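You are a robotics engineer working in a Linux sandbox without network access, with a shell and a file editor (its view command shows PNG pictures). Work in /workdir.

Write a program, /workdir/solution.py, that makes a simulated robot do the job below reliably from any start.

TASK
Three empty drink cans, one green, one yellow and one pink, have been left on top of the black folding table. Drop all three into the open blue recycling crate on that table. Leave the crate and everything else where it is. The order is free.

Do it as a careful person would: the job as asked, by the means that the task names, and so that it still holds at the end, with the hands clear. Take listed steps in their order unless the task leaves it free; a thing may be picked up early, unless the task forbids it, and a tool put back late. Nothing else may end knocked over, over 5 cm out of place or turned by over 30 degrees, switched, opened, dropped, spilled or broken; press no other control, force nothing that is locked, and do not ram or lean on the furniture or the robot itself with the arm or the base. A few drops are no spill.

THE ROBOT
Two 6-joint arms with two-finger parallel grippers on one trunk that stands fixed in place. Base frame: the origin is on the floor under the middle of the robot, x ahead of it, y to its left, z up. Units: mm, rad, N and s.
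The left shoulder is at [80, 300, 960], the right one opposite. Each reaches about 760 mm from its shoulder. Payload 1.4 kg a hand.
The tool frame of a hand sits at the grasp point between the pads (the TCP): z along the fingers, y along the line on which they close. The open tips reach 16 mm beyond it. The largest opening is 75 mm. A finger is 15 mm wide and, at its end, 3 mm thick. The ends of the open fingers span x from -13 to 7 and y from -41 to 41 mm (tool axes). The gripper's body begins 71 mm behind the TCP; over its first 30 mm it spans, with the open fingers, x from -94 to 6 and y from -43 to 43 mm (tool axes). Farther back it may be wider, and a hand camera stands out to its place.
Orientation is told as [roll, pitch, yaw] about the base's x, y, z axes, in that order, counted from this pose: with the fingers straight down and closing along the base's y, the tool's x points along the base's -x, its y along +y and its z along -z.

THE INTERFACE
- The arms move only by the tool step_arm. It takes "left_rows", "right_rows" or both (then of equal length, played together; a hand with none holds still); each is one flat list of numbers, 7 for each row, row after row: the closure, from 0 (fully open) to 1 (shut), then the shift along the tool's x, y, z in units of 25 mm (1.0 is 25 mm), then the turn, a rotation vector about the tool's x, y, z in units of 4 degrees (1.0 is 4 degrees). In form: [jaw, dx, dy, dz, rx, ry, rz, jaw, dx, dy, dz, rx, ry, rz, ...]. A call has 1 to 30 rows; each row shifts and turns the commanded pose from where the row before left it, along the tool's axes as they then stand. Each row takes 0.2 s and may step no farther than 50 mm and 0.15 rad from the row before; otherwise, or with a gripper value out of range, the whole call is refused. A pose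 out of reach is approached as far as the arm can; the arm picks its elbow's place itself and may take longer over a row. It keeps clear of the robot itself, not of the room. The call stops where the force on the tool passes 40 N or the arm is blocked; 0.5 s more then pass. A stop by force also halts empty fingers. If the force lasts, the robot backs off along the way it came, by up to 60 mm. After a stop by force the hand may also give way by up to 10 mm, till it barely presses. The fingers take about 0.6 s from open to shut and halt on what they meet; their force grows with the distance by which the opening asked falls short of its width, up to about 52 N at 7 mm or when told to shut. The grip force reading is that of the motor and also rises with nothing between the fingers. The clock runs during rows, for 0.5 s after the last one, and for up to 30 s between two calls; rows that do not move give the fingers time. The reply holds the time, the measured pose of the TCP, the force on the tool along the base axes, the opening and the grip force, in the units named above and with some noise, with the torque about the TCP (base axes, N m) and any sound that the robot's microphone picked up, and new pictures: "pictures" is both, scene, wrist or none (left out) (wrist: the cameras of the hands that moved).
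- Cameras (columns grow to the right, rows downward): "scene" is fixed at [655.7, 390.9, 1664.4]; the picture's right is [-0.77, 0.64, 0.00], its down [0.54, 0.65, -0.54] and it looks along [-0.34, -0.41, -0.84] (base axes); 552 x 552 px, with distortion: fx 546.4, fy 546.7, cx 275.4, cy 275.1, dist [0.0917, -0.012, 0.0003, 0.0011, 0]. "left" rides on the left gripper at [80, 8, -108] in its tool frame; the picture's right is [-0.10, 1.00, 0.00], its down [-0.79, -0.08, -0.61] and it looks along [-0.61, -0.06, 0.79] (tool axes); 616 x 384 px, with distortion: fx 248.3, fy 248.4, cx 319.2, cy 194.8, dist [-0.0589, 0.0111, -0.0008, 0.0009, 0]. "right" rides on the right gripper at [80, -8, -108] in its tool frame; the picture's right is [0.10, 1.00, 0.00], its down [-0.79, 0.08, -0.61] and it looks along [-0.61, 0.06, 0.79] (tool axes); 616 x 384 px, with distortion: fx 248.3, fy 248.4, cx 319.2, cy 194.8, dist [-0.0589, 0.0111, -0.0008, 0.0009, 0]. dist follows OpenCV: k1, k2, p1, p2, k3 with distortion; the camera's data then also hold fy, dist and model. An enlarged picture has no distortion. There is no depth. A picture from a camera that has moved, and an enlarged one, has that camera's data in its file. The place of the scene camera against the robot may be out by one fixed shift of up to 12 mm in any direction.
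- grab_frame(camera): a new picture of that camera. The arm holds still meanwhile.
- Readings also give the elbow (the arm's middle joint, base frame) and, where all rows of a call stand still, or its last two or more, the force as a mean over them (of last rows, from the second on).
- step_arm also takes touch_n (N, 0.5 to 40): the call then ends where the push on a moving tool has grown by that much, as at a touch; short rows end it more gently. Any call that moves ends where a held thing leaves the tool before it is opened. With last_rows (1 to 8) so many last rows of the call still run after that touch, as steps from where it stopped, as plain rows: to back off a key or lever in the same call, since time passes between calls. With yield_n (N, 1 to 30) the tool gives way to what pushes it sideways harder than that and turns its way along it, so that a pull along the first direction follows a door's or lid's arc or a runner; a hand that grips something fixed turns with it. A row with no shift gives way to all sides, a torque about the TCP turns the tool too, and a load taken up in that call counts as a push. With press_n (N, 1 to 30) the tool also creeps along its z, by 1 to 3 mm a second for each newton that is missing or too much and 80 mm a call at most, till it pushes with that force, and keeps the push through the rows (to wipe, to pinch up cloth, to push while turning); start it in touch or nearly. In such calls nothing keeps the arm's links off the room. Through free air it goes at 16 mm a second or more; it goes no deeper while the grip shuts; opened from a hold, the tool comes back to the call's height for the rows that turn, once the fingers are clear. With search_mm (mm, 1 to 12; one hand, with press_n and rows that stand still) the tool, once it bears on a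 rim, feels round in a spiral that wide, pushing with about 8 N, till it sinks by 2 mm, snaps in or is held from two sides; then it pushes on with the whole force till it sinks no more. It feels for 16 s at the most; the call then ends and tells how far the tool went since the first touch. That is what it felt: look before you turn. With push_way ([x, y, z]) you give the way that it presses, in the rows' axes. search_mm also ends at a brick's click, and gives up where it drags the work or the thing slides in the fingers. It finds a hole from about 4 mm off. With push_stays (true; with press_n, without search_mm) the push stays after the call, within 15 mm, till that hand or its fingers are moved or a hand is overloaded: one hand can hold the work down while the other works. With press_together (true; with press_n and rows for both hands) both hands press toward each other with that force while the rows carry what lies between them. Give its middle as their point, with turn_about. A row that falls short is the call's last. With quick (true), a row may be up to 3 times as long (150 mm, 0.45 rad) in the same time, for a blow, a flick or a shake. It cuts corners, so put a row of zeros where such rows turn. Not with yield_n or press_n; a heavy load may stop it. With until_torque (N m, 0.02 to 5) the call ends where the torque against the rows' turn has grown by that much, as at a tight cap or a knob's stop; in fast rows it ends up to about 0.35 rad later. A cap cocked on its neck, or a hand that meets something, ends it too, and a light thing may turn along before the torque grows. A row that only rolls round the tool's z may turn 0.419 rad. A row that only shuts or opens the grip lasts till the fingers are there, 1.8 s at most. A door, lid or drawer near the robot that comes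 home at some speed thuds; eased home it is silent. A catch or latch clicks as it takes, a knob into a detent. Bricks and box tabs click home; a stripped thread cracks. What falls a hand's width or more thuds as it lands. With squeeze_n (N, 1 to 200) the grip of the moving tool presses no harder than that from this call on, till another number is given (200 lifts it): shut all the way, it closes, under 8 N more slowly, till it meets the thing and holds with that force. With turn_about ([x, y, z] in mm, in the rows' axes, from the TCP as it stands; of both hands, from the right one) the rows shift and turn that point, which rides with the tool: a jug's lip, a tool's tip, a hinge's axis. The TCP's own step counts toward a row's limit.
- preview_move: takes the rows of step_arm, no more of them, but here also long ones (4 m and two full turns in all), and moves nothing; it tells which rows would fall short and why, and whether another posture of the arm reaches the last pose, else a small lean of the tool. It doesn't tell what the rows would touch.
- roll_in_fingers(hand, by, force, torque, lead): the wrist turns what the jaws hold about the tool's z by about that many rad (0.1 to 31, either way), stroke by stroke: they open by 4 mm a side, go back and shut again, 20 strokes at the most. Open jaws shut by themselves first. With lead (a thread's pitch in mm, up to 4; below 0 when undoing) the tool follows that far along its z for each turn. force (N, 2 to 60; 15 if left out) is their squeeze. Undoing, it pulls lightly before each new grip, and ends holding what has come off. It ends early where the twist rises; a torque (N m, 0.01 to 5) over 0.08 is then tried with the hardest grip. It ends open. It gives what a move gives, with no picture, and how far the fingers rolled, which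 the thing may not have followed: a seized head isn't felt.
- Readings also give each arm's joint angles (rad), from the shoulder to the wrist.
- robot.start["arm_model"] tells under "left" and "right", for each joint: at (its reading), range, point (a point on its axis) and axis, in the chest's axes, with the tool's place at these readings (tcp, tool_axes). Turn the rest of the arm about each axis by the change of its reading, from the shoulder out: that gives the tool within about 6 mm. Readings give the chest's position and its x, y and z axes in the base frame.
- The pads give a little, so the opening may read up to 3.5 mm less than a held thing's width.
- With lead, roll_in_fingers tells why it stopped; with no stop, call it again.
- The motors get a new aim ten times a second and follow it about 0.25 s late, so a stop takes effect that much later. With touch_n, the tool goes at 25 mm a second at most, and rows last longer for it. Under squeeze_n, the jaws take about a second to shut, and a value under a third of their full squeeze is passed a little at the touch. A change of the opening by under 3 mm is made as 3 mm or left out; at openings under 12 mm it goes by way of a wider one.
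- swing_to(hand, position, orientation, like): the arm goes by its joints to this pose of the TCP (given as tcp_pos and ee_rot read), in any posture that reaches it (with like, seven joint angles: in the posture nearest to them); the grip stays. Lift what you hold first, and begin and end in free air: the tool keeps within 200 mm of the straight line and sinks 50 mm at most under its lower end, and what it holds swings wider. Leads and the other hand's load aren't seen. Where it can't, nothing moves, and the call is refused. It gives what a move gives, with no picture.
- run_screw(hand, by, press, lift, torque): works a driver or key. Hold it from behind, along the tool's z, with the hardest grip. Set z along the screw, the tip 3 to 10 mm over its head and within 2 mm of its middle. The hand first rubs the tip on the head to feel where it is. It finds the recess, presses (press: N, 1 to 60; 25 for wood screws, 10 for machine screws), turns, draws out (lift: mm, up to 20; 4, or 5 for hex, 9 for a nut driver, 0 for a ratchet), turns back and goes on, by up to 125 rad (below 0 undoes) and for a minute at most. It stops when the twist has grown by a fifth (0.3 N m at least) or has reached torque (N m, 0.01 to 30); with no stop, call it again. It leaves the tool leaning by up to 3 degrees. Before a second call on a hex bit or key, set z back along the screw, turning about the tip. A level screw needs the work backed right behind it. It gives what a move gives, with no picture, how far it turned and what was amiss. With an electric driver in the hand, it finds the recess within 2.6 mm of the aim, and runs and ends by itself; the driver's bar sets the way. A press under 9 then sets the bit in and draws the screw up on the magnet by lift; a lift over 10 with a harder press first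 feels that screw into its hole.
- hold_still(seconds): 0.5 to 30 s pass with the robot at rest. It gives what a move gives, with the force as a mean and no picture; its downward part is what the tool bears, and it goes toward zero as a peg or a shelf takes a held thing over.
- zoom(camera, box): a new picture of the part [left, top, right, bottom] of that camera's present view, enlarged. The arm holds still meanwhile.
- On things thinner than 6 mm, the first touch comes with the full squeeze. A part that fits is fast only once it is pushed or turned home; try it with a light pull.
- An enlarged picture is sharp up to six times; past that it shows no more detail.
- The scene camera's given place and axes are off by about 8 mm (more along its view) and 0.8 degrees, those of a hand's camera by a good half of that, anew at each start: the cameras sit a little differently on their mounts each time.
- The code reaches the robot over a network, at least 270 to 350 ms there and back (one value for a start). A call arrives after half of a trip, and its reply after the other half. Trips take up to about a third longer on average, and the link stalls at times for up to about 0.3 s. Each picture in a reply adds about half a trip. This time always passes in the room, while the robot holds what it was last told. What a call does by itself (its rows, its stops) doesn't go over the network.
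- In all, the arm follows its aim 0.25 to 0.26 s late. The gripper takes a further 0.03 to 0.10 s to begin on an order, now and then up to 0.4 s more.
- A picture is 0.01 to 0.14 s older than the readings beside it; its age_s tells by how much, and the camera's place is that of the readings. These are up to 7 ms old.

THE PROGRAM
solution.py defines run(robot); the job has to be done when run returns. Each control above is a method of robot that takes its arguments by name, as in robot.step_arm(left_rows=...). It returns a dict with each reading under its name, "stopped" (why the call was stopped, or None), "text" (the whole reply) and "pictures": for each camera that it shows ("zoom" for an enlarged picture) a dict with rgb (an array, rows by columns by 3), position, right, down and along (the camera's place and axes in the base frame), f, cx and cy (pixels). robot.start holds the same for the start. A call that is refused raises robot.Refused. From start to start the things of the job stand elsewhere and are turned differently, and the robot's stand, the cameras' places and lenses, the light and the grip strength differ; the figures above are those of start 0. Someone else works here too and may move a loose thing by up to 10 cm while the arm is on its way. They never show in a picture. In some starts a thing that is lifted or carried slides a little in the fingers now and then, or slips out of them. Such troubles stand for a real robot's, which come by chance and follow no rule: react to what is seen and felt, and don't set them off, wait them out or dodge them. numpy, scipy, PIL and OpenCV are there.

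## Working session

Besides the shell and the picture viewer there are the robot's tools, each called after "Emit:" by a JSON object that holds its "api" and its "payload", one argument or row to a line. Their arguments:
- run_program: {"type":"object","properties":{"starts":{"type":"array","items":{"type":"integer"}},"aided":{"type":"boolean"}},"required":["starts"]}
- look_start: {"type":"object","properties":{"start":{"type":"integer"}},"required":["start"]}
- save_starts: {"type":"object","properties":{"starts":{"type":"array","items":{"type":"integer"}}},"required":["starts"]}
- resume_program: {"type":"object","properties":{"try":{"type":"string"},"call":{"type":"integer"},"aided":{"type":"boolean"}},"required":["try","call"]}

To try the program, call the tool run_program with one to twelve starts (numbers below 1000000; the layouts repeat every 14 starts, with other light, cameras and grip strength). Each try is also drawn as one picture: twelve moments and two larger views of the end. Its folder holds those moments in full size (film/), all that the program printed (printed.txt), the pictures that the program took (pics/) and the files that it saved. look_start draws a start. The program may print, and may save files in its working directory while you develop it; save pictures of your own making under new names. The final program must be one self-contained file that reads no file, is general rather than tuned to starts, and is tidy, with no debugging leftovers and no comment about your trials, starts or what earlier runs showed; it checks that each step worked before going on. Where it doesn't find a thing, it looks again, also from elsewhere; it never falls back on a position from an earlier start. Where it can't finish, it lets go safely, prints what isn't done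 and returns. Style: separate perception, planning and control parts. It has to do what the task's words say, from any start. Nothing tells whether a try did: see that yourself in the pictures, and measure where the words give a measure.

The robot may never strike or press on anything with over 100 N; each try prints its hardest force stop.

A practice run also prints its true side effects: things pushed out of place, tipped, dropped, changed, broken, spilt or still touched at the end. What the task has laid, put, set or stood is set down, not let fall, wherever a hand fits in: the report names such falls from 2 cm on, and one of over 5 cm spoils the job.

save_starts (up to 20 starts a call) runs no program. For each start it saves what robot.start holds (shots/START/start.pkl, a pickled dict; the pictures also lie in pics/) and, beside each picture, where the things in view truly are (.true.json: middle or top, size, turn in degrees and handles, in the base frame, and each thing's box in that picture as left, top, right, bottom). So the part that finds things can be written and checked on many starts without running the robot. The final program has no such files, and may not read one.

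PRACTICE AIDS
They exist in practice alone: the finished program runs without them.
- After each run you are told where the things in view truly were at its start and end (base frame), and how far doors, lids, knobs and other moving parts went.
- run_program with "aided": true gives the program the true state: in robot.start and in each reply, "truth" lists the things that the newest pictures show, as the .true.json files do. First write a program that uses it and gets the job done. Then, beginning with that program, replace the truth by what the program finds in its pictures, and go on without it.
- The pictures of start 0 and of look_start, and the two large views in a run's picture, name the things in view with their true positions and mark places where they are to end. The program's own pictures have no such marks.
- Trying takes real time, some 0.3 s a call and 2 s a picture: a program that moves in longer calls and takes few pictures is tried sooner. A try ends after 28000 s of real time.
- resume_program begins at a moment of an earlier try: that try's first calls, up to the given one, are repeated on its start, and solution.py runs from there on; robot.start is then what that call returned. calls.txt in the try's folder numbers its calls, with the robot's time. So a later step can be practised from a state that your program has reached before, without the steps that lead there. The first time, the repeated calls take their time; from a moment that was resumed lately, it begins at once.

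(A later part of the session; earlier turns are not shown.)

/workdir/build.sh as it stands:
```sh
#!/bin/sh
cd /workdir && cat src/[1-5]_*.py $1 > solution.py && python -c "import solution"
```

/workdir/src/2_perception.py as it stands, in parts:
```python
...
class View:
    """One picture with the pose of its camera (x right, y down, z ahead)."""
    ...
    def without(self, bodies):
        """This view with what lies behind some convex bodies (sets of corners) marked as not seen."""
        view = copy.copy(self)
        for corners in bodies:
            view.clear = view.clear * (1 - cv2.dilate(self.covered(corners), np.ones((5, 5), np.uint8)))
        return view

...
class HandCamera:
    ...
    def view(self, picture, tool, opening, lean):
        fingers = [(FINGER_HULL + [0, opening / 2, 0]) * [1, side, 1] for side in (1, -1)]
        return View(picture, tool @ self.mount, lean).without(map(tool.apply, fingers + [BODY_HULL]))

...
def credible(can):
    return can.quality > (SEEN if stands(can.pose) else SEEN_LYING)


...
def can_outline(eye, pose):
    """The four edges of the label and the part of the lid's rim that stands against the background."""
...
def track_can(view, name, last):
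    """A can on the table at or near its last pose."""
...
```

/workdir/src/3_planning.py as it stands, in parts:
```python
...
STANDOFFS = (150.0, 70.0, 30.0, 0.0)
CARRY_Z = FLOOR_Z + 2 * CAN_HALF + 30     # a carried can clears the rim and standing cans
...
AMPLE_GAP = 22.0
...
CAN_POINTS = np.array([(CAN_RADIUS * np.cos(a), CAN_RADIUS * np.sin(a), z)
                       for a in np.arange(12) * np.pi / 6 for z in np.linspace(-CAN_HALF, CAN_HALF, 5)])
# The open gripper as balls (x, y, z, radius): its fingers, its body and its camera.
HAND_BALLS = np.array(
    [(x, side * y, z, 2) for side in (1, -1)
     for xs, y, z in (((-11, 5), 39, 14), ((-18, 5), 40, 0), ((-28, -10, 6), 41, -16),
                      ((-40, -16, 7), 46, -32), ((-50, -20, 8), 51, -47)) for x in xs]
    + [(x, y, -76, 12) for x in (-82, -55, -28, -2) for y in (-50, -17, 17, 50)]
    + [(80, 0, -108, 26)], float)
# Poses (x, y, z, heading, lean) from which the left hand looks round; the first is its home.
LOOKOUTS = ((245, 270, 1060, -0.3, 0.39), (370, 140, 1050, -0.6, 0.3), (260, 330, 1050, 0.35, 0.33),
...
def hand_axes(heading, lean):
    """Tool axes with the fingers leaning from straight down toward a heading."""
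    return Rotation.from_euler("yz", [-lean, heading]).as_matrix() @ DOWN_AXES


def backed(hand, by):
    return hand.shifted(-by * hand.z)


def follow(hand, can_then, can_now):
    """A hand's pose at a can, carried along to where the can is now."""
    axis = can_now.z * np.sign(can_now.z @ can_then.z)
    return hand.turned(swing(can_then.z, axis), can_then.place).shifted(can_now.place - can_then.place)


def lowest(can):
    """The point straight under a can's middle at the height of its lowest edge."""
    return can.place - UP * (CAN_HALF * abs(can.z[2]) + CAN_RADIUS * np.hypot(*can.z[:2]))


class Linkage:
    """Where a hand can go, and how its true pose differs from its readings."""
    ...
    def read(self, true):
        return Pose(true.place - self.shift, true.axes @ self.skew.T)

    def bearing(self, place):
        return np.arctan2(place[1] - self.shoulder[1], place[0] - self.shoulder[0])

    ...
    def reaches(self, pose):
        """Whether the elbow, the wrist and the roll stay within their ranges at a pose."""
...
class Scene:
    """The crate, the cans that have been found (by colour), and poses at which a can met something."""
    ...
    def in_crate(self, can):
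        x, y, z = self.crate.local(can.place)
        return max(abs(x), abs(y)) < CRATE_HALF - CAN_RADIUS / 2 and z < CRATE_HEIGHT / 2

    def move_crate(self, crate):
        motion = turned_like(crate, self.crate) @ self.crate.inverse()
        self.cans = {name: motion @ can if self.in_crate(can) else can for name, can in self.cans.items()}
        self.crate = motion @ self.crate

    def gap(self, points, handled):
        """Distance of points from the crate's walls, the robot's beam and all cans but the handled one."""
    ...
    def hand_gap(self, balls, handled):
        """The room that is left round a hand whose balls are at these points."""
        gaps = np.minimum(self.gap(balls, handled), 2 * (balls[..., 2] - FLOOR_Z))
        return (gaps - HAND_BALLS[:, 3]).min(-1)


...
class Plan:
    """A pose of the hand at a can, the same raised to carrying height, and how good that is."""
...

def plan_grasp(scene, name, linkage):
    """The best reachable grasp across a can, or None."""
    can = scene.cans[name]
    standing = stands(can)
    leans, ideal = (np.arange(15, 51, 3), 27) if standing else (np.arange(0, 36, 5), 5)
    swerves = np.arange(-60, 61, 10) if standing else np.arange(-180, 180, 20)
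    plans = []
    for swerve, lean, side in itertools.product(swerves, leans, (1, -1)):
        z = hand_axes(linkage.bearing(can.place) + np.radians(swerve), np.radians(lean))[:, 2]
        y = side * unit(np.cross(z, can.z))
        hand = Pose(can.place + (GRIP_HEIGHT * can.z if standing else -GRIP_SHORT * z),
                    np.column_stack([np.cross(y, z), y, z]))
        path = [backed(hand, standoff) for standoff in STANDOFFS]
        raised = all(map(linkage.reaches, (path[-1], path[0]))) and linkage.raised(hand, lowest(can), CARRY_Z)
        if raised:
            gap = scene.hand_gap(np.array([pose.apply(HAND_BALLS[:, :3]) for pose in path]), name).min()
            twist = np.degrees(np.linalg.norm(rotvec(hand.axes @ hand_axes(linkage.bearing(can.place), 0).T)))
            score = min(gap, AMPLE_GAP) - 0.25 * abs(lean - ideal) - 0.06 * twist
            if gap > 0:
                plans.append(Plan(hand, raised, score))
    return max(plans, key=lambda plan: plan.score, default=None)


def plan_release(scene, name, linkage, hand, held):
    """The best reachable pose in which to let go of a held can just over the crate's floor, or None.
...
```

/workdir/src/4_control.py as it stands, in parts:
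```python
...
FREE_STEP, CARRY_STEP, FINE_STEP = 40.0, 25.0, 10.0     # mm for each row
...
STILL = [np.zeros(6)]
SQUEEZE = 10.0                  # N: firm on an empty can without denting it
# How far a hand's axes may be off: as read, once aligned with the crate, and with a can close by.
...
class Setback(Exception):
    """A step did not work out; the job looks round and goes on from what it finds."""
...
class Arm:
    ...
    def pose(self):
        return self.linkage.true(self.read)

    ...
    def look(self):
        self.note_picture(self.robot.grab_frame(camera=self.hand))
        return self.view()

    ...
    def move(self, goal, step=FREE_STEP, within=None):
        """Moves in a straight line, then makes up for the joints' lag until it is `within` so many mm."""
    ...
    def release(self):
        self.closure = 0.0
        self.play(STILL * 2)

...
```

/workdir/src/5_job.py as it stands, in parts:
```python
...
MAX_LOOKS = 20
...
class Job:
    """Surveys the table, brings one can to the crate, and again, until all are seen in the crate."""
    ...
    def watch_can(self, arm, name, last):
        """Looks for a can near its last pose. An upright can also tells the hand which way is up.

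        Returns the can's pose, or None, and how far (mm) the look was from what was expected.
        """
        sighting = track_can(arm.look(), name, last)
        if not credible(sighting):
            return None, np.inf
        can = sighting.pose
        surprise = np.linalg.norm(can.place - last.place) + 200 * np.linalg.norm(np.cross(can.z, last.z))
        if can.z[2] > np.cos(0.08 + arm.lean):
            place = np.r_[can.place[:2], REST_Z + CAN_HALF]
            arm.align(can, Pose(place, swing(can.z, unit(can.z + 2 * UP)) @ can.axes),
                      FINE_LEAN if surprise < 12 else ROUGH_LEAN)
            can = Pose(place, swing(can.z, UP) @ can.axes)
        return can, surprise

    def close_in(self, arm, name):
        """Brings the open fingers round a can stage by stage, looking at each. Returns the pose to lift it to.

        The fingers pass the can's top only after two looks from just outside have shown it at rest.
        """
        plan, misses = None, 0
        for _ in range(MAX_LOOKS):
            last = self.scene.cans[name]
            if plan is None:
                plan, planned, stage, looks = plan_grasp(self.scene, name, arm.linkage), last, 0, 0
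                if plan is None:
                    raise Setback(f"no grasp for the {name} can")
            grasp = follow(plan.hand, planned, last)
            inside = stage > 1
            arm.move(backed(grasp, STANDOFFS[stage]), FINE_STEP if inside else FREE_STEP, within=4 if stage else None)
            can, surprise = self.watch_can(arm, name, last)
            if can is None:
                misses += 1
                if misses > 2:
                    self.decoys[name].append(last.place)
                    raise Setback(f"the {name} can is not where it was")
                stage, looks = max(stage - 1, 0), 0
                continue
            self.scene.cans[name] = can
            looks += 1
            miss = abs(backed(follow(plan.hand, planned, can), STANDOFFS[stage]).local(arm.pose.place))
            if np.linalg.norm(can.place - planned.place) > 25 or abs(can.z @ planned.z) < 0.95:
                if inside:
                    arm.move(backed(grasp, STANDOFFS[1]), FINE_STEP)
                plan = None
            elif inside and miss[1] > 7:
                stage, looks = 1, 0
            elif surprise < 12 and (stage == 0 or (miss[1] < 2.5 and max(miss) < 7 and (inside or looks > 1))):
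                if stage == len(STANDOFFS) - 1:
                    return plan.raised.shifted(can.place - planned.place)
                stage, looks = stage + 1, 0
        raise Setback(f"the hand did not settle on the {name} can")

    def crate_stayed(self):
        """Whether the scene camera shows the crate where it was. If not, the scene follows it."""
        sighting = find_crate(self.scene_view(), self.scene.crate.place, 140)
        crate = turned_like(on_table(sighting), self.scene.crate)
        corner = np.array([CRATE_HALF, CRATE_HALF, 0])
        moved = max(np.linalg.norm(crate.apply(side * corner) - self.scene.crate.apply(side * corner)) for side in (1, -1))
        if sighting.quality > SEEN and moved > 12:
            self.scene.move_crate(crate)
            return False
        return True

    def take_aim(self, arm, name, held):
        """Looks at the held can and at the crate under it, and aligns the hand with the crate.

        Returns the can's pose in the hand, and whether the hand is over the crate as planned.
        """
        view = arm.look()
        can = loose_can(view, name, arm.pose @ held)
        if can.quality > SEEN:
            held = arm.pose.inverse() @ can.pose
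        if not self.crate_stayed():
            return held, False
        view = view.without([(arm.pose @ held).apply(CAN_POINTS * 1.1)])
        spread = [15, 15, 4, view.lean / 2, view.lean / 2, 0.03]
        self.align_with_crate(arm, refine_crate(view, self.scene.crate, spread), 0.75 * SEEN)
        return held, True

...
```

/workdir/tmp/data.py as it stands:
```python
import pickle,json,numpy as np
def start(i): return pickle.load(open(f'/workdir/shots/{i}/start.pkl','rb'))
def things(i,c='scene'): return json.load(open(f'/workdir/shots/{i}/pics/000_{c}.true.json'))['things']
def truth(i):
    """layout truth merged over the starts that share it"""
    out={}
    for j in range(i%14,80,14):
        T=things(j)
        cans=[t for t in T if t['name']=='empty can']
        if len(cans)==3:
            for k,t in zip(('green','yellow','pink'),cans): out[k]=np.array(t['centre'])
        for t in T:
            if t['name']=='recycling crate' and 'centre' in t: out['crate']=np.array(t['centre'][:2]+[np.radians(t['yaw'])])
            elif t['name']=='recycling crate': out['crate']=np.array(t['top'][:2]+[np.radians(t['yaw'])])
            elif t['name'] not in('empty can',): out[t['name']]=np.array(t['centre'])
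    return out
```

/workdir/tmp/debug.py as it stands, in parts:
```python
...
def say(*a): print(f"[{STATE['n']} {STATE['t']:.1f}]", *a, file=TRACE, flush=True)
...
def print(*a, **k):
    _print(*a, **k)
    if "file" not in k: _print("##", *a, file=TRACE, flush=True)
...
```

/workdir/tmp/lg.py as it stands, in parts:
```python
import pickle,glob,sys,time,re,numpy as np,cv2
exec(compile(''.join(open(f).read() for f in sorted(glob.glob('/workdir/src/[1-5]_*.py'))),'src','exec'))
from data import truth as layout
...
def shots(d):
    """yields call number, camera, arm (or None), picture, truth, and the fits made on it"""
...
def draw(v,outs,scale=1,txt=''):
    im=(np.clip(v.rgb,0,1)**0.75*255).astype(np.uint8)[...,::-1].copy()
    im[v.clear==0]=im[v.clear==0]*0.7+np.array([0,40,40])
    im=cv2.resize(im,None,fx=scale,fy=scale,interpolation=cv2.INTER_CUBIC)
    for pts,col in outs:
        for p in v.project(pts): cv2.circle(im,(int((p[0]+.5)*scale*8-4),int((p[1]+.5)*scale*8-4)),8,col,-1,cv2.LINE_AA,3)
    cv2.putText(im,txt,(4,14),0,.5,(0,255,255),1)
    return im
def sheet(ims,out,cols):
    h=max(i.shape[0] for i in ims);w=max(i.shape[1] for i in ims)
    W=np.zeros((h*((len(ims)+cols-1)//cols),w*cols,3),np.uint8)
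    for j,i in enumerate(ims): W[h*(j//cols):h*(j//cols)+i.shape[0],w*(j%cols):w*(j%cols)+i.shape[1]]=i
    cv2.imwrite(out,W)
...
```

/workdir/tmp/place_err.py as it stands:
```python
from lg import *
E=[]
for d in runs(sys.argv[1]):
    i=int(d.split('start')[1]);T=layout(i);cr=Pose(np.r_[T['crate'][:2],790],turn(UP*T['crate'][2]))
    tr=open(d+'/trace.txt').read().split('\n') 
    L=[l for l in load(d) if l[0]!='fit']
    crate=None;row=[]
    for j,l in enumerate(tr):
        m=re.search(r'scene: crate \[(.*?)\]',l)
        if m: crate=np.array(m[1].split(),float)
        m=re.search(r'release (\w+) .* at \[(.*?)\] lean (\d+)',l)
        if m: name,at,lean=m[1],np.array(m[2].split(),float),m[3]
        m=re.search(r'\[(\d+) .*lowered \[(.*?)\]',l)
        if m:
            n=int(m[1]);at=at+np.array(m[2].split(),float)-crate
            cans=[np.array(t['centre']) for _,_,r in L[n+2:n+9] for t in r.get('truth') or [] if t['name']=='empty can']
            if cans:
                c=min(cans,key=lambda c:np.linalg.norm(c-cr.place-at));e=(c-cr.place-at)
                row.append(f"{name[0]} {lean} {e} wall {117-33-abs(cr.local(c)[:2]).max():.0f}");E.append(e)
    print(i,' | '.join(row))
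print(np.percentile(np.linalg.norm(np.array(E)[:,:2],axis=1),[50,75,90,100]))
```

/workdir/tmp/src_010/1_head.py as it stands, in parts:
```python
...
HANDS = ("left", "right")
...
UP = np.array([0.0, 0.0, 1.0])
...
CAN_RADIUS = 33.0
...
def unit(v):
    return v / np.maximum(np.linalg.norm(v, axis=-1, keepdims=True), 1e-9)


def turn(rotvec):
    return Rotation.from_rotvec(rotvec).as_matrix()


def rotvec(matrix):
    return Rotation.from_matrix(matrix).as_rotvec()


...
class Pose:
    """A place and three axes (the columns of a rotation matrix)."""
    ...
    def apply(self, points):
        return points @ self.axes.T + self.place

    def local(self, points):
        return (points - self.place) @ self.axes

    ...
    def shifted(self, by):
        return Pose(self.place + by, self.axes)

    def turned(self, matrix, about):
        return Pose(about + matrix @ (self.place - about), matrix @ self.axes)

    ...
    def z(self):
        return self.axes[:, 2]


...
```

```bash
cd /workdir && cut -c1-200 runs/011_start18/trace.txt | head -90; cd tmp && python place_err.py '011_*'
```

```text
[5 4.3]   crate left q 0.81 [-6.4  9.4  0.8] shift [  5.  -17.8   3.7] skew [-0.9  0.6 -0.6]
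[5 4.3]   crate right q 0.80 [26.7 11.8 12.5] shift [ 12.  -40.1  -7.3] skew [-3.4  2.  -3.3]
[5 4.3] scene: crate [536.8  65.7 790. ] {'green': ([422.0, -253.0, 808.0], 1.0, False), 'yellow': ([491.0, -357.0, 807.0], 1.0, False), 'pink': ([343.0, 199.0, 812.0], 1.0, False)}
[5 4.3] CHOOSE ('left', 'pink')
[7 11.6]   track pink q 0.82 [343.3 194.2 810.4] d [-0.  -4.9 -1.6] axis [-0.5 -1.2 57.3]
[9 13.8]   track pink q 0.83 [342.9 192.6 801.2] d [-0.4 -1.6 -1.8] axis [-0.2 -0.3 57.3]
[11 15.7]   track pink q 0.87 [343.4 192.7 802.7] d [ 0.4  0.1 -0.3] axis [-0.1 -0.1 57.3]
[13 18.2]   track pink q 0.92 [343.  191.9 802.8] d [-0.4 -0.8 -0.2] axis [-0.3  0.  57.3]
[15 20.7]   track pink q 0.94 [343.3 191.2 802.4] d [ 0.3 -0.6 -0.6] axis [-0.1 -0.2 57.3]
[15 20.7]   in place [10.3 -0.5 22.4] lean 27 shift [  6.5 -15.1  -0.7] skew [ 0.3  0.9 -1.3]
[16 23.5]   grip 64.4 9.2
[17 25.7]   release pink [-60.  60. -40.] at [474.8 123.7 812.3] lean 25 score 26.0
[19 29.3]   held pink q 0.81 d [ 2.  -1.8  1. ] axis [ 0.7 -1.6 57.3] [ 0.3 -1.8 57.3]
[20 29.3]   crate left q 0.73 [-3.2 -7.4  1.2] shift [10.5 -7.8 -1.7] skew [ 0.5  1.  -1. ]
[20 29.3]   release pink [-50.  50. -40.] at [485.2 114.1 812.3] lean 25 score 30.4
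[23 39.5]   lowered [-0.7 -0.2 -2.2] 64.4 True
[30 45.9]     seen pink q 0.65 trust 0.90 [484.8 114.3 809.4] [ 0. -0.  1.]
[30 45.9]     seen pink q 0.45 trust 0.65 [480.2 110.  807.8] [-0.  0.  1.]
[30 45.9]     seen pink q 0.46 trust 0.65 [481.9 112.4 806.5] [-0.  0.  1.]
[30 45.9]     seen pink q 0.65 trust 0.84 [484.8 114.3 809.4] [ 0. -0.  1.]
[30 45.9] scene: crate [536.6  65.7 790. ] {'green': ([423.0, -249.0, 804.0], 1.0, False), 'yellow': ([490.0, -352.0, 803.0], 1.0, False), 'pink': ([484.0, 116.0, 801.0], 1.0, True)}
[30 45.9] CHOOSE ('right', 'green')
[32 53.3]   track green q 0.99 [ 426.7 -250.7  807.6] d [ 3.9 -1.9  3.6] axis [-0.7 -2.9 57.2]
[34 55.6]   track green q 0.89 [ 491.4 -277.6  801.2] d [ 64.7 -27.   -1.8] axis [-0.1 -0.6 57.3]
[36 59.1]   track green q 0.64 [ 493.8 -291.   799.5] d [  2.4 -13.4  -3.5] axis [-0.9  1.9 57.3]
[38 61.2]   track green q 0.63 [ 493.8 -292.4  803.1] d [-0.  -1.4  0.1] axis [-0.5  1.1 57.3]
[41 64.6]   track green q 0.61 [ 494.1 -285.5  794.1] d [ 0.3  6.9 -8.9] axis [-0.1  0.5 57.3]
[43 66.5]   held green q 0.54 d [-0.7 -3.6  9. ] axis [-0.2 -0.8 57.3] [ 0.1  1.1 57.3]
[43 66.5]   track green q 0.50 [ 494.5 -283.6  801.8] d [ 0.4  1.9 -1.2] axis [ 0.1  1.1 57.3]
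[45 69.2]   held green q 0.39 d [-0.   0.1 -0.1] axis [ 0.8  0.5 57.3] [ 0.7  0.5 57.3]
[45 69.2]   track green q 0.40 [ 495.  -283.7  803.4] d [ 0.5 -0.1  0.4] axis [ 0.7  0.5 57.3]
[48 72.8]   held green q 0.42 d [-0.4 -1.6  0.3] axis [-0.5 -4.1 57.2] [ 0.5  0.2 57.3]
[48 72.8]   track green q 0.42 [ 494.  -285.9  804.5] d [-1.  -2.2  1.5] axis [-0.5 -4.1 57.2]
[51 76.0]   held green q 0.52 d [ 0.3  2.4 -0.2] axis [-0.1  4.1 57.2] [-0.8 -1.2 57.3]
[51 76.0]   track green q 0.52 [ 494.7 -286.6  804.3] d [ 0.8 -0.7  1.3] axis [-0.1  4.1 57.2]
[53 77.9]   held green q 0.34 d [0.7 2.8 1.6] axis [ 3.9 11.5 56. ] [ 0.7  0.4 57.3]
[53 77.9]   track green q 0.35 [ 494.5 -284.   802.4] d [-0.3  2.6 -0.6] axis [ 0.7  0.4 57.3]
[55 80.2]   held green q 0.49 d [-0.  -0.1  0.2] axis [ 0.8 -0.1 57.3] [ 0.8  0.  57.3]
[55 80.2]   track green q 0.47 [ 494.9 -284.3  801. ] d [ 0.1  2.4 -2. ] axis [ 0.8  0.  57.3]
[58 84.2]   held green q 0.34 d [-0.  0. -0.] axis [-0.2  0.5 57.3] [-0.1  0.4 57.3]
[58 84.2]   track green q 0.33 [ 493.9 -284.3  803.2] d [-0.9 -0.1  0.2] axis [-0.1  0.4 57.3]
[61 88.2]   held green q 0.54 d [-0.5 -2.8  1.8] axis [-1.3 -4.5 57.1] [-0.4  0.5 57.3]
[61 88.2]   track green q 0.45 [ 494.4 -285.3  803.1] d [-0.5 -1.1  0.1] axis [-0.4  0.5 57.3]
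[64 92.1]   held green q 0.50 d [-0.6 -2.6  0.8] axis [-0.8 -4.7 57.1] [ 0.6  0.  57.3]
[64 92.1]   track green q 0.50 [ 493.5 -287.   804. ] d [-0.8 -1.7  1. ] axis [-0.8 -4.7 57.1]
[67 95.3]   held green q 0.50 d [-0.   0.4 -0.3] axis [ 0.9  3.7 57.2] [ 1.1  3.1 57.2]
[67 95.3]   track green q 0.41 [ 494.9 -286.8  803.6] d [1.4 0.2 0.6] axis [ 1.1  3.1 57.2]
[71 99.7]   held green q 0.33 d [1.1 6.9 1.3] axis [ 4.3 16.1 54.8] [ 0.7  0.  57.3]
[71 99.7]   track green q 0.34 [ 494.2 -283.4  800.6] d [-0.7  3.4 -2.4] axis [ 0.7  0.  57.3]
## Setback: the green can is not where it was.
[76 104.9]     seen green q 0.71 trust 0.71 [ 489.2 -257.2  800.3] [-0. -0.  1.]
[76 104.9]     seen green q 0.88 trust 0.75 [ 484.5 -252.3  807.4] [ 0. -0.  1.]
[76 104.9]     seen green q 0.97 trust 0.93 [ 490.1 -275.9  799.5] [-0. -0.  1.]
[76 104.9]     seen yellow q 0.48 trust 0.65 [ 489.4 -337.7  806.6] [-0.  0.  1.]
[76 104.9]     seen pink q 0.65 trust 0.90 [484.8 114.2 809.4] [ 0. -0.  1.]
[76 104.9]     seen pink q 0.58 trust 0.76 [476.8 103.9 809. ] [ 0. -0.  1.]
[76 104.9]     seen pink q 0.57 trust 0.76 [477.4 104.7 808.5] [ 0. -0.  1.]
[76 104.9]     seen pink q 0.69 trust 0.88 [472.6  98.1 812.2] [ 0. -0.  1.]
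[76 104.9] scene: crate [536.6  65.7 790. ] {'green': ([490.0, -276.0, 800.0], 1.0, False), 'yellow': ([498.0, -356.0, 795.0], 1.0, False), 'pink': ([484.0, 116.0, 802.0], 1.0, True)}
[76 104.9] CHOOSE ('right', 'yellow')
[78 113.5]   track yellow q 0.64 [ 513.6 -371.8  811. ] d [ 16.  -15.7  15.9] axis [-4.1 -1.1 57.1]
[80 115.3]   track yellow q 0.69 [ 513.9 -373.   803.8] d [ 0.3 -1.3  0.8] axis [-1.7  0.1 57.3]
[83 118.6]   track yellow q 0.64 [ 512.4 -372.9  801.8] d [-1.5  0.1 -1.2] axis [-0.7  0.2 57.3]
[86 121.7]   track yellow q 0.67 [ 512.7 -373.1  803.6] d [ 0.3 -0.2  0.6] axis [-0.2  0.1 57.3]
[89 125.6]   held yellow q 0.49 d [-0.  0.  0.] axis [-0.1  0.3 57.3] [-0.1  0.2 57.3]
[89 125.6]   track yellow q 0.45 [ 512.5 -375.   802. ] d [-0.2 -1.9 -1. ] axis [-0.1  0.2 57.3]
[92 130.4]   track yellow q 0.70 [ 511.1 -372.1  807.7] d [-1.4  2.9  4.7] axis [ 0.1  1.  57.3]
[95 133.7]   track yellow q 0.65 [ 510.7 -375.   800.5] d [-0.4 -2.9 -2.5] axis [ 0.1  0.4 57.3]
[97 135.6]   track yellow q 0.71 [ 510.8 -375.4  803. ] d [ 0.1 -0.4 -0. ] axis [ 0.   0.2 57.3]
[99 138.1]   track yellow q 0.84 [ 510.4 -376.4  802.4] d [-0.4 -1.1 -0.6] axis [-0.   0.2 57.3]
[101 140.4]   track yellow q 0.79 [ 510.6 -377.   802. ] d [ 0.2 -0.6 -1. ] axis [ 0.1  0.1 57.3]
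[101 140.4]   in place [ 9.5  0.7 23.6] lean 21 shift [ 26.8 -43.2  -5.8] skew [ 0.1  2.8 -4.7]
[102 142.9]   grip 62.6 10.9
[104 146.5]   release yellow [-60. -60. -40.] at [478.7   3.7 811.7] lean 20 score 18.2
[106 151.8]   held yellow q 0.85 d [ 3.1  3.4 -2.1] axis [-4.  -0.7 57.2] [-5.  -2.3 57. ]
[107 151.8]   crate right q 0.70 [ 17.1 -20.7   3.3] shift [  9.4 -22.7  -9.3] skew [ 0.3  2.5 -2.7]
[107 151.8]   release yellow [-60. -60. -40.] at [478.7   3.7 812.7] lean 20 score 31.4
[110 161.9]   lowered [1.8 2.1 5.6] 62.6 True
[117 168.9]     seen green q 0.89 trust 0.89 [ 489.7 -257.3  801.1] [-0.  0.  1.]
[117 168.9]     seen green q 0.95 trust 0.92 [ 484.5 -269.7  813.3] [0. 0. 1.]
[117 168.9]     seen yellow q 0.43 trust 0.71 [480.1  -3.7 799.6] [-0. -0.  1.]
[117 168.9]     seen yellow q 0.65 trust 0.92 [479.9   5.5 816. ] [0. 0. 1.]
[117 168.9]     seen yellow q 0.65 trust 0.88 [479.9   5.5 816. ] [0. 0. 1.]
[117 168.9]     seen yellow q 0.65 trust 0.87 [479.9   5.5 816. ] [0. 0. 1.]
[117 168.9]     seen pink q 0.65 trust 0.90 [484.7 114.3 809.4] [ 0. -0.  1.]
[117 168.9]     seen pink q 0.54 trust 0.75 [477.2 106.2 808.6] [-0.  0.  1.]
[117 168.9]     seen pink q 0.65 trust 0.85 [484.7 114.3 809.4] [ 0. -0.  1.]
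[117 168.9] scene: crate [536.6  65.7 790. ] {'green': ([482.0, -248.0, 810.0], 1.0, False), 'yellow': ([480.0, 5.0, 816.0], 1.0, True), 'pink': ([484.0, 116.0, 801.0], 1.0, True)}
[117 168.9] CHOOSE ('right', 'green')
[119 176.2]   track green q 0.95 [ 488.7 -271.6  803.7] d [  7.2 -23.3  -6.2] axis [-0.   0.4 57.3]
16 g 25 [ 4.2  4.8 -6.2] wall 27 | p 25 [-7.5 -6.4 -6.1] wall 16 | y 30 [-3.9  3.  -7.6] wall 27
17 g 25 [-3.1  0.7 -4.7] wall 21 | p 25 [-6.9 -2.2 -7.9] wall 18 | y 30 [ -8.4   0.2 -11. ] wall 37
18 p 25 [ 0.3  1.8 -5.1] wall 32 | y 20 [  4.1  -9.1 -13.3] wall 17 | g 35 [ 9.  15.2 -8.8] wall 14
19 p 25 [-1.4 -0.6 -9.5] wall 21 | g 25 [ -9.5 -11.8  -7.9] wall 13 | y 30 [  4.9   8.  -22. ] wall 49
22 p 20 [ -4.4   4.1 -11.9] wall 18 | g 25 [-1.3  0.  -1.1] wall 20 | y 45 [ 12.2  28.  -13.9] wall 8
24 g 25 [ 3.3  9.8 -6.6] wall 27 | p 25 [ 0.1 -1.  -6.3] wall 23 | y 40 [  5.   14.3 -26.1] wall 27
26 g 25 [ 9.5  4.5 -8.9] wall 32 | y 25 [ 4.5  1.2 -7.9] wall 19 | p 25 [-3.1  0.5 -5.1] wall 23
28 g 15 [ 1.2  3.8 -6.1] wall 28 | p 25 [ -1.2  -0.3 -10.9] wall 21 | y 35 [  3.3   9.4 -20.5] wall 17
29 p 25 [ 3.5 -3.1 -6.8] wall 27 | g 25 [-1.  -3.8 -8.4] wall 20 | y 30 [ 2.9  2.5 -1.6] wall 22
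30 g 30 [ 0.1 -5.1 -7. ] wall 30 | p 25 [-8.9 -5.9 -6.3] wall 16 | y 30 [ 0.7  8.9 -9.5] wall 24
31 g 25 [-6.1  1.6 -6. ] wall 18 | p 25 [-4.8 -3.4 -4.9] wall 29 | y 25 [-12.9  -5.9 -10.8] wall 18
32 p 30 [ 1.6  4.8 -7. ] wall 26 | g 25 [-1.1  2.2 -5.9] wall 22 | y 40 [ 13.9  30.6 -25.4] wall 9
[ 6.2 10.1 15.1 33.6]
```

```bash
cd /workdir/tmp && python - <<'E'
from lg import *
ims=[]
for n,c,arm,pic,tr,fits in shots('../runs/011_start18'):
    if n in (34,36,41,45,53,71,89,99) and arm:
        f=[f for f in fits if f['n']==n and f['kind']=='track'][0]
        v=View(pic,Pose(*f['cam']));v.clear=arm.view().clear
        im=draw(v,[(can_outline(v.camera.place,Pose(*f['pose']))[0],(0,0,255))],1.5)[0:450,240:700]
        cv2.putText(im,f"{n} {f['q']:.2f}",(4,14),0,.5,(0,255,255),1);ims.append(im)
    if tr and n in (32,34,36,41,45,53,71,74,89,99): print(n,[(t['centre']) for t in tr if t['name']=='empty can'])
sheet(ims,'o.png',4)
E
```

```text
32 [[413.0, -225.0, 805.0], [481.0, -332.0, 805.0], [471.0, 127.0, 805.0]]
34 [[477.0, -250.0, 805.0], [481.0, -332.0, 805.0], [471.0, 127.0, 805.0]]
36 [[477.0, -250.0, 805.0], [481.0, -332.0, 805.0], [471.0, 127.0, 805.0]]
41 [[477.0, -250.0, 805.0], [481.0, -332.0, 805.0], [471.0, 127.0, 805.0]]
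45 [[477.0, -250.0, 805.0], [481.0, -332.0, 805.0], [471.0, 127.0, 805.0]]
53 [[477.0, -250.0, 805.0], [481.0, -332.0, 805.0], [471.0, 127.0, 805.0]]
71 [[477.0, -250.0, 805.0], [481.0, -332.0, 805.0], [471.0, 127.0, 805.0]]
74 [[477.0, -250.0, 805.0], [481.0, -332.0, 805.0], [471.0, 127.0, 805.0]]
89 [[477.0, -250.0, 805.0], [481.0, -332.0, 805.0], [471.0, 127.0, 805.0]]
99 [[477.0, -250.0, 805.0], [481.0, -331.0, 805.0], [471.0, 127.0, 805.0]]
```

View /workdir/tmp/o.png

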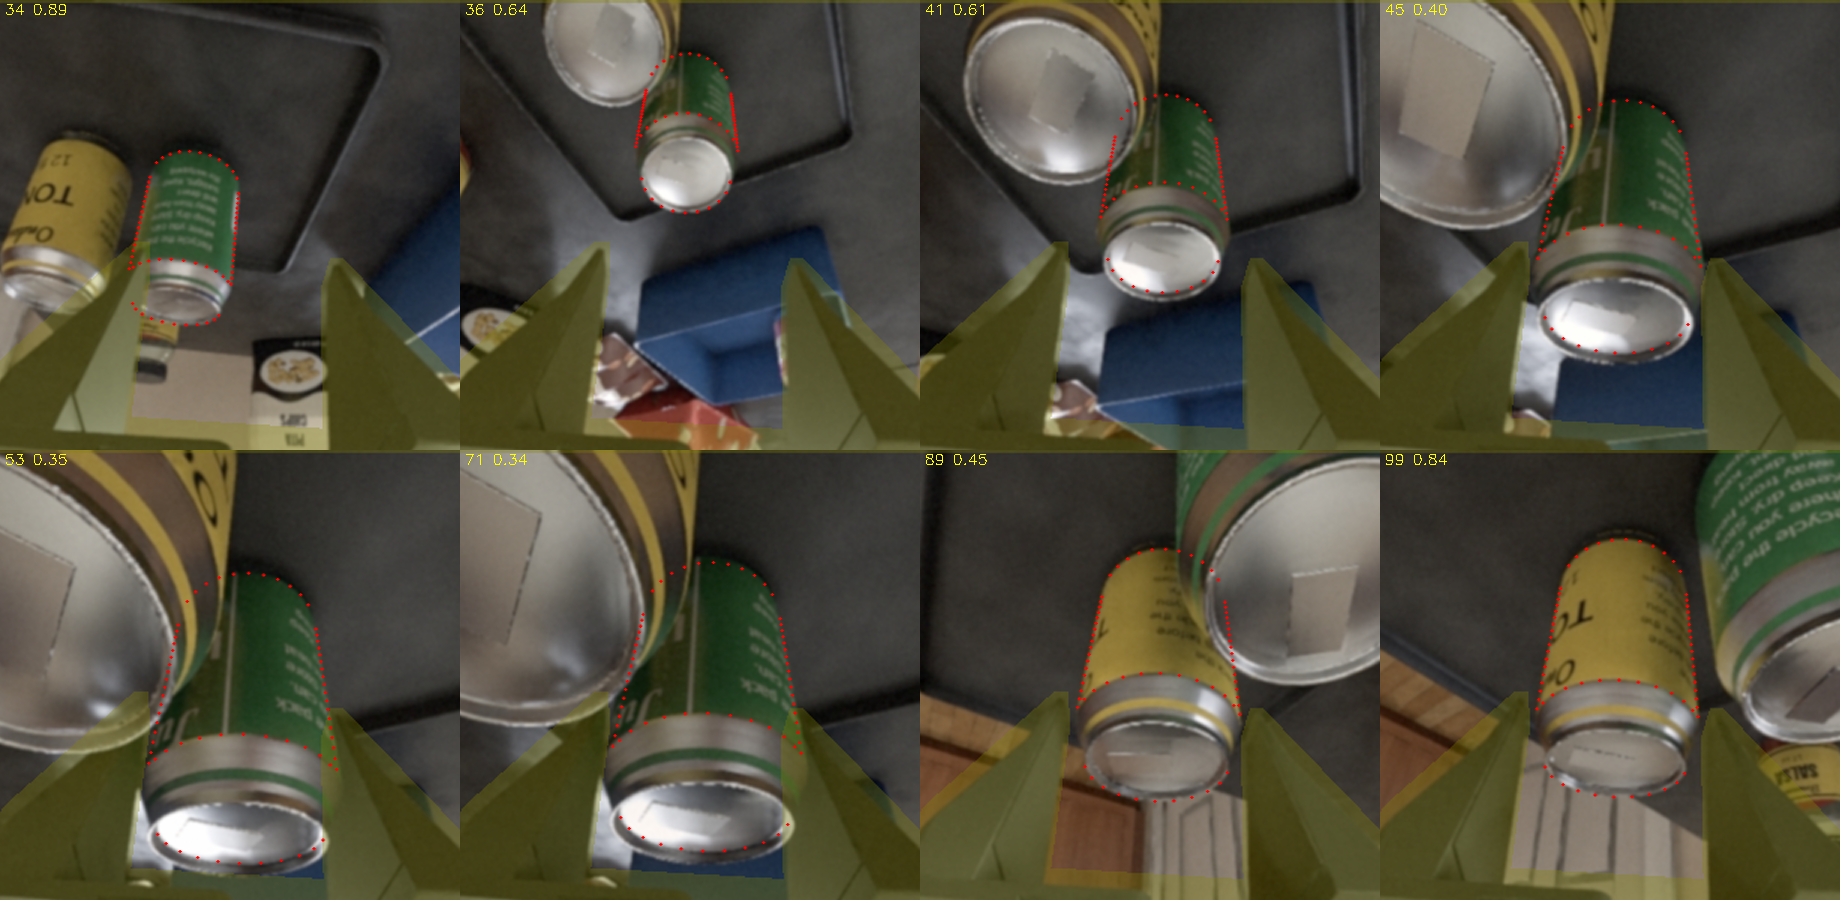

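```bash
cd /workdir && cp -r src tmp/src_011 && cat > tmp/sub.py <<'E'
def sub(p,old,new,end=None):
    s=open(p).read()
    if end is not None:
        i=s.index(old);j=s.index(end,i);old=s[i:j]
    assert s.count(old)==1,(p,old,s.count(old))
    open(p,'w').write(s.replace(old,new))
H,P,L,C,J,D=['/workdir/src/'+n for n in ('1_head.py','2_perception.py','3_planning.py','4_control.py','5_job.py')]+['/workdir/tmp/debug.py']
E
cd tmp && python - <<'E'
from sub import *
sub(L,'''    + [(80, 0, -108, 26)], float)
''','''    + [(*HAND_EYE, 26)], float)
''')
sub(L,'''# The open gripper as balls''','''HAND_EYE = np.array([80.0, 0.0, -108.0])
# The open gripper as balls''')
sub(L,'''    def move_crate(self, crate):''','''    def neighbours(self, name):
        """The other cans on the table that are close to a can, each with its offset from that one."""
        offsets = {other: can.place - self.cans[name].place for other, can in self.cans.items()
                   if other != name and not self.in_crate(can)}
        return {other: offset for other, offset in offsets.items() if np.linalg.norm(offset) < 160}

    def move_crate(self, crate):''')
sub(L,'''    """The best reachable grasp across a can, or None."""''','''    """The best reachable grasp across a can, or None. Room for the hand and a free view of the can count most."""''')
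sub(L,'''            twist = np.degrees(''','''            sight_lines = np.linspace(can.place, [pose.apply(HAND_EYE) for pose in path], 8)[2:6]
            hidden = max(0.6 * CAN_RADIUS - scene.gap(sight_lines, name).min(), 0)
            twist = np.degrees(''')
sub(L,"- 0.25 * abs(lean - ideal) - 0.06 * twist","- 0.5 * hidden - 0.25 * abs(lean - ideal) - 0.06 * twist")
sub(J,'''        sighting = track_can(arm.look(), name, last)
''','''        view = arm.look()
        others = [self.scene.cans[other] for other in self.scene.neighbours(name)]
        in_front = [can.apply(CAN_POINTS) for can in others if (can.place - last.place) @ (view.camera.place - last.place) > 0]
        sighting = track_can(view.without(in_front), name, last)
''')
sub(J,'''    def close_in(self, arm, name):''','''    def watch_neighbours(self, arm, name):
        """Places the cans next to the handled one by the same picture, so that the gaps between them are right."""
        for other in self.scene.neighbours(name):
            sighting = track_can(arm.view(), other, self.scene.cans[other])
            if credible(sighting):
                self.scene.cans[other] = sighting.pose

    def close_in(self, arm, name):''')
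sub(J,'''                if plan is None:
                    raise Setback(f"no grasp for the {name} can")
''','''                if plan is None:
                    raise Setback(f"no grasp for the {name} can")
                offsets = self.scene.neighbours(name)
''')
sub(J,'''            looks += 1
            miss = abs(''','''            looks += 1
            if not inside:
                self.watch_neighbours(arm, name)
            crowded = any(np.linalg.norm(offset) < 130 and np.linalg.norm(offset - offsets.get(other, 0)) > 12
                          for other, offset in self.scene.neighbours(name).items())
            miss = abs(''')
sub(J,"            if np.linalg.norm(can.place - planned.place) > 25 or abs(can.z @ planned.z) < 0.95:","            if np.linalg.norm(can.place - planned.place) > 25 or abs(can.z @ planned.z) < 0.95 or (crowded and stage == 0):")
E
cat > plan_n.py <<'E'
from lg import *
np.set_printoptions(precision=0,suppress=True)
Lk={h:Linkage(h) for h in HANDS}
T=layout(4);cr=Pose(np.r_[T['crate'][:2],790],turn(UP*T['crate'][2]))
for dist in (72,82,100):
  for a in range(0,360,30):
    y=np.array([481,-332,805.]);g=y+dist*np.array([np.cos(np.radians(a)),np.sin(np.radians(a)),0])
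    sc=Scene(cr,{'yellow':Pose(y,np.eye(3)),'green':Pose(g,np.eye(3))});row=[]
    for k in ('green','yellow'):
        p=plan_grasp(sc,k,Lk['right'])
        if not p: row.append(k+' none');continue
        path=[backed(p.hand,s) for s in STANDOFFS]
        sl=np.linspace(sc.cans[k].place,[q.apply(HAND_EYE) for q in path],8)[2:6]
        row.append(f"{k} head {np.degrees(np.arctan2(p.hand.z[1],p.hand.z[0])):4.0f} lean {np.degrees(np.arccos(-p.hand.z[2])):.0f} gap {sc.hand_gap(np.array([q.apply(HAND_BALLS[:,:3]) for q in path]),k).min():3.0f} sight {sc.gap(sl,k).min():3.0f} score {p.score:3.0f}")
    print(dist,a,' | '.join(row))
E
python plan_n.py
```

```text
72 0 green head  -14 lean 15 gap  22 sight  -3 score   7 | yellow head   -4 lean 27 gap  30 sight  73 score  20
72 30 green head   20 lean 15 gap  22 sight  -4 score   5 | yellow head   16 lean 27 gap  22 sight  73 score  20
72 60 green head   44 lean 15 gap  22 sight  -2 score   5 | yellow head   46 lean 27 gap  22 sight  73 score  19
72 90 green head  -55 lean 27 gap  13 sight  32 score   6 | yellow head   56 lean 27 gap  14 sight  32 score   6
72 120 green head  -45 lean 27 gap  22 sight  73 score  18 | yellow head  -44 lean 15 gap  22 sight  -2 score   5
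72 150 green head  -19 lean 27 gap  25 sight  73 score  20 | yellow head  -14 lean 15 gap  22 sight  -2 score   7
72 180 green head   -5 lean 27 gap  29 sight  73 score  20 | yellow head  -14 lean 15 gap  22 sight  -3 score   7
72 210 green head   19 lean 27 gap  25 sight  73 score  20 | yellow head   16 lean 15 gap  22 sight  -3 score   6
72 240 green head   46 lean 27 gap  22 sight  73 score  18 | yellow head   46 lean 15 gap  22 sight  -3 score   5
72 270 green head  -74 lean 15 gap  22 sight  -2 score   4 | yellow head  -64 lean 27 gap  20 sight  31 score  12
72 300 green head  -42 lean 15 gap  20 sight  -2 score   4 | yellow head  -54 lean 27 gap  29 sight  73 score  19
72 330 green head  -18 lean 15 gap  22 sight  -4 score   6 | yellow head  -24 lean 27 gap  29 sight  73 score  20
82 0 green head   -4 lean 15 gap  22 sight   1 score   8 | yellow head   -4 lean 27 gap  38 sight  83 score  20
82 30 green head    1 lean 15 gap  19 sight   8 score  10 | yellow head    6 lean 27 gap  22 sight  81 score  20
82 60 green head   35 lean 15 gap  23 sight   5 score   9 | yellow head   36 lean 27 gap  22 sight  81 score  19
82 90 green head  -53 lean 27 gap  21 sight  42 score  13 | yellow head   56 lean 27 gap  22 sight  42 score  15
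82 120 green head  -44 lean 27 gap  29 sight  82 score  19 | yellow head  -34 lean 15 gap  22 sight   5 score  10
82 150 green head   -9 lean 27 gap  25 sight  82 score  20 | yellow head   -4 lean 15 gap  22 sight   5 score  11
82 180 green head   -5 lean 27 gap  37 sight  83 score  20 | yellow head   26 lean 15 gap  22 sight   5 score  10
82 210 green head    8 lean 27 gap  24 sight  82 score  20 | yellow head    6 lean 15 gap  23 sight   4 score  10
82 240 green head   35 lean 27 gap  22 sight  81 score  18 | yellow head   36 lean 15 gap  23 sight   4 score   9
82 270 green head   45 lean 27 gap  16 sight  43 score   8 | yellow head  -64 lean 27 gap  21 sight  81 score  17
82 300 green head  -33 lean 15 gap  21 sight   7 score  10 | yellow head  -44 lean 27 gap  29 sight  82 score  19
82 330 green head   -8 lean 15 gap  22 sight   2 score   9 | yellow head  -14 lean 27 gap  29 sight  82 score  20
100 0 green head   36 lean 21 gap  22 sight  28 score  18 | yellow head   -4 lean 27 gap  54 sight 101 score  20
100 30 green head   -8 lean 18 gap  23 sight  31 score  19 | yellow head   -4 lean 27 gap  29 sight  97 score  20
100 60 green head   27 lean 18 gap  24 sight  26 score  18 | yellow head   16 lean 27 gap  23 sight  94 score  20
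100 90 green head  -51 lean 27 gap  26 sight  95 score  18 | yellow head   46 lean 27 gap  23 sight  94 score  19
100 120 green head  -22 lean 27 gap  27 sight  96 score  20 | yellow head  -24 lean 21 gap  23 sight  27 score  19
100 150 green head    3 lean 27 gap  30 sight  97 score  20 | yellow head    6 lean 21 gap  23 sight  27 score  19
100 180 green head   -6 lean 27 gap  52 sight 101 score  20 | yellow head  -34 lean 21 gap  22 sight  25 score  18
100 210 green head  -14 lean 27 gap  23 sight  94 score  20 | yellow head   -4 lean 21 gap  22 sight  25 score  19
100 240 green head   12 lean 27 gap  22 sight  93 score  19 | yellow head   26 lean 21 gap  22 sight  25 score  18
100 270 green head   43 lean 27 gap  22 sight  93 score  18 | yellow head  -44 lean 27 gap  23 sight  93 score  19
100 300 green head  -24 lean 21 gap  23 sight  27 score  19 | yellow head  -14 lean 27 gap  23 sight  93 score  20
100 330 green head    1 lean 18 gap  22 sight  23 score  19 | yellow head   -4 lean 27 gap  36 sight  99 score  20
```

```bash
cd /workdir/tmp && python - <<'E'
from sub import *
sub(L,'''def plan_grasp(scene, name, linkage):''','''def approach_room(scene, name, hand):
    """The gap that is left round a hand on its way in to a grasp, up to an ample one."""
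    balls = np.array([backed(hand, standoff).apply(HAND_BALLS[:, :3]) for standoff in STANDOFFS])
    return min(scene.hand_gap(balls, name).min(), AMPLE_GAP)


def plan_grasp(scene, name, linkage):''')
sub(L,'''        path = [backed(hand, standoff) for standoff in STANDOFFS]
''','''        outside = backed(hand, STANDOFFS[0])
        raised = linkage.reaches(hand) and linkage.reaches(outside) and linkage.raised(hand, lowest(can), CARRY_Z)
        room = approach_room(scene, name, hand) if raised else 0
        if room > 0:
            sight_lines = np.linspace(can.place, [hand.apply(HAND_EYE), outside.apply(HAND_EYE)], 8)[2:6]
            hidden = max(0.6 * CAN_RADIUS - scene.gap(sight_lines, name).min(), 0)
            twist = np.degrees(np.linalg.norm(rotvec(hand.axes @ hand_axes(linkage.bearing(can.place), 0).T)))
            plans.append(Plan(hand, raised, room - 0.5 * hidden - 0.25 * abs(lean - ideal) - 0.06 * twist))
''',end='    return max(plans, key')
sub(L,'''    def neighbours(self, name):''','''    def neighbours(self, name):
        """The other cans on the table that are close to a can."""
        return [other for other, can in self.cans.items() if other != name and not self.in_crate(can)
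                and np.linalg.norm(can.place - self.cans[name].place) < 160]

''',end='    def move_crate(')
sub(J,'''    def close_in(self, arm, name):''','''    def plan_approach(self, arm, name):
        """A grasp for a can, unless a neighbour that hasn't been tried yet had better go first."""
        plan = plan_grasp(self.scene, name, arm.linkage)
        if plan is None:
            raise Setback(f"no grasp for the {name} can")
        for other in self.scene.neighbours(name):
            rival = not self.attempts[other] and plan_grasp(self.scene, other, arm.linkage)
            if rival and rival.score > plan.score + 8:
                raise Setback(f"the {other} can is in the way of the {name} one")
        return plan

    def close_in(self, arm, name):
        """Brings the open fingers round a can stage by stage, looking at each. Returns the pose to lift it to.

        The fingers pass the can's top only after two looks from just outside have shown it at rest.
        """
        plan, misses = None, 0
        for _ in range(MAX_LOOKS):
            last = self.scene.cans[name]
            if plan is None:
                plan, planned, stage, looks = self.plan_approach(arm, name), last, 0, 0
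                room = approach_room(self.scene, name, plan.hand)
            aim, inside = follow(plan.hand, planned, last), stage > 1
            arm.move(backed(aim, STANDOFFS[stage]), FINE_STEP if inside else FREE_STEP, within=4 if stage else None)
            can, surprise = self.watch_can(arm, name, last)
            if can is None:
                misses += 1
                if misses > 2:
                    self.decoys[name].append(last.place)
                    raise Setback(f"the {name} can is not where it was")
                stage, looks = max(stage - 1, 0), 0
                continue
            self.scene.cans[name] = can
            looks += 1
            if not inside:
                self.watch_neighbours(arm, name)
            grasp = follow(plan.hand, planned, can)
            miss = abs(backed(grasp, STANDOFFS[stage]).local(arm.pose.place))
            moved = np.linalg.norm(can.place - planned.place) > 25 or abs(can.z @ planned.z) < 0.95
            if moved or (not inside and approach_room(self.scene, name, grasp) < room - 7):
                if inside:
                    arm.move(backed(aim, STANDOFFS[1]), FINE_STEP)
                plan = None
            elif inside and miss[1] > 7:
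                stage, looks = 1, 0
            elif surprise < 12 and (stage == 0 or (miss[1] < 2.5 and max(miss) < 7 and (inside or looks > 1))):
                if stage == len(STANDOFFS) - 1:
                    return plan.raised.shifted(can.place - planned.place)
                stage, looks = stage + 1, 0
        raise Setback(f"the hand did not settle on the {name} can")

''',end='    def crate_stayed(self):')
E
python plan_n.py | head -4
cat > drop.py <<'E'


# ---- practice only: lets the first can(s) go on the way, as if they had slipped
_deliver = Job.deliver
DROPS_DONE = []
def deliver(j, arm, name, held):
    if name not in DROPS_DONE and len(DROPS_DONE) < DROP_COUNT:
        DROPS_DONE.append(name)
        dice = np.random.default_rng(int(abs(arm.read.place[0]) * 1000))
        plan = plan_release(j.scene, name, arm.linkage, arm.pose, held)
        f = dice.uniform(0.0, 0.8)
        side = unit(np.cross(UP, arm.pose.place - arm.linkage.shoulder))
        goal = Pose(arm.pose.place + f * (plan.raised.place - arm.pose.place), arm.pose.axes)
        goal = goal.turned(turn(side * dice.uniform(-0.35, 0.35)), goal.place)
        arm.move(goal, CARRY_STEP)
        say("TEST DROP", name, f"{f:.2f}")
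        arm.release()
        raise Setback("test drop")
    _deliver(j, arm, name, held)
Job.deliver = deliver
DROP_COUNT = 3
E
cd /workdir && cat tmp/debug.py tmp/drop.py > tmp/debug_drop.py && ./build.sh tmp/debug_drop.py && rm -f trace.txt
```

```text
72 0 green head  -14 lean 15 gap  22 sight  -3 score   7 | yellow head   -4 lean 27 gap  30 sight  73 score  20
72 30 green head   10 lean 15 gap  19 sight  -2 score   5 | yellow head   16 lean 27 gap  22 sight  73 score  20
72 60 green head   44 lean 15 gap  22 sight  -2 score   5 | yellow head   46 lean 27 gap  22 sight  73 score  19
72 90 green head  -55 lean 27 gap  13 sight  32 score   6 | yellow head   56 lean 27 gap  14 sight  32 score   6
```

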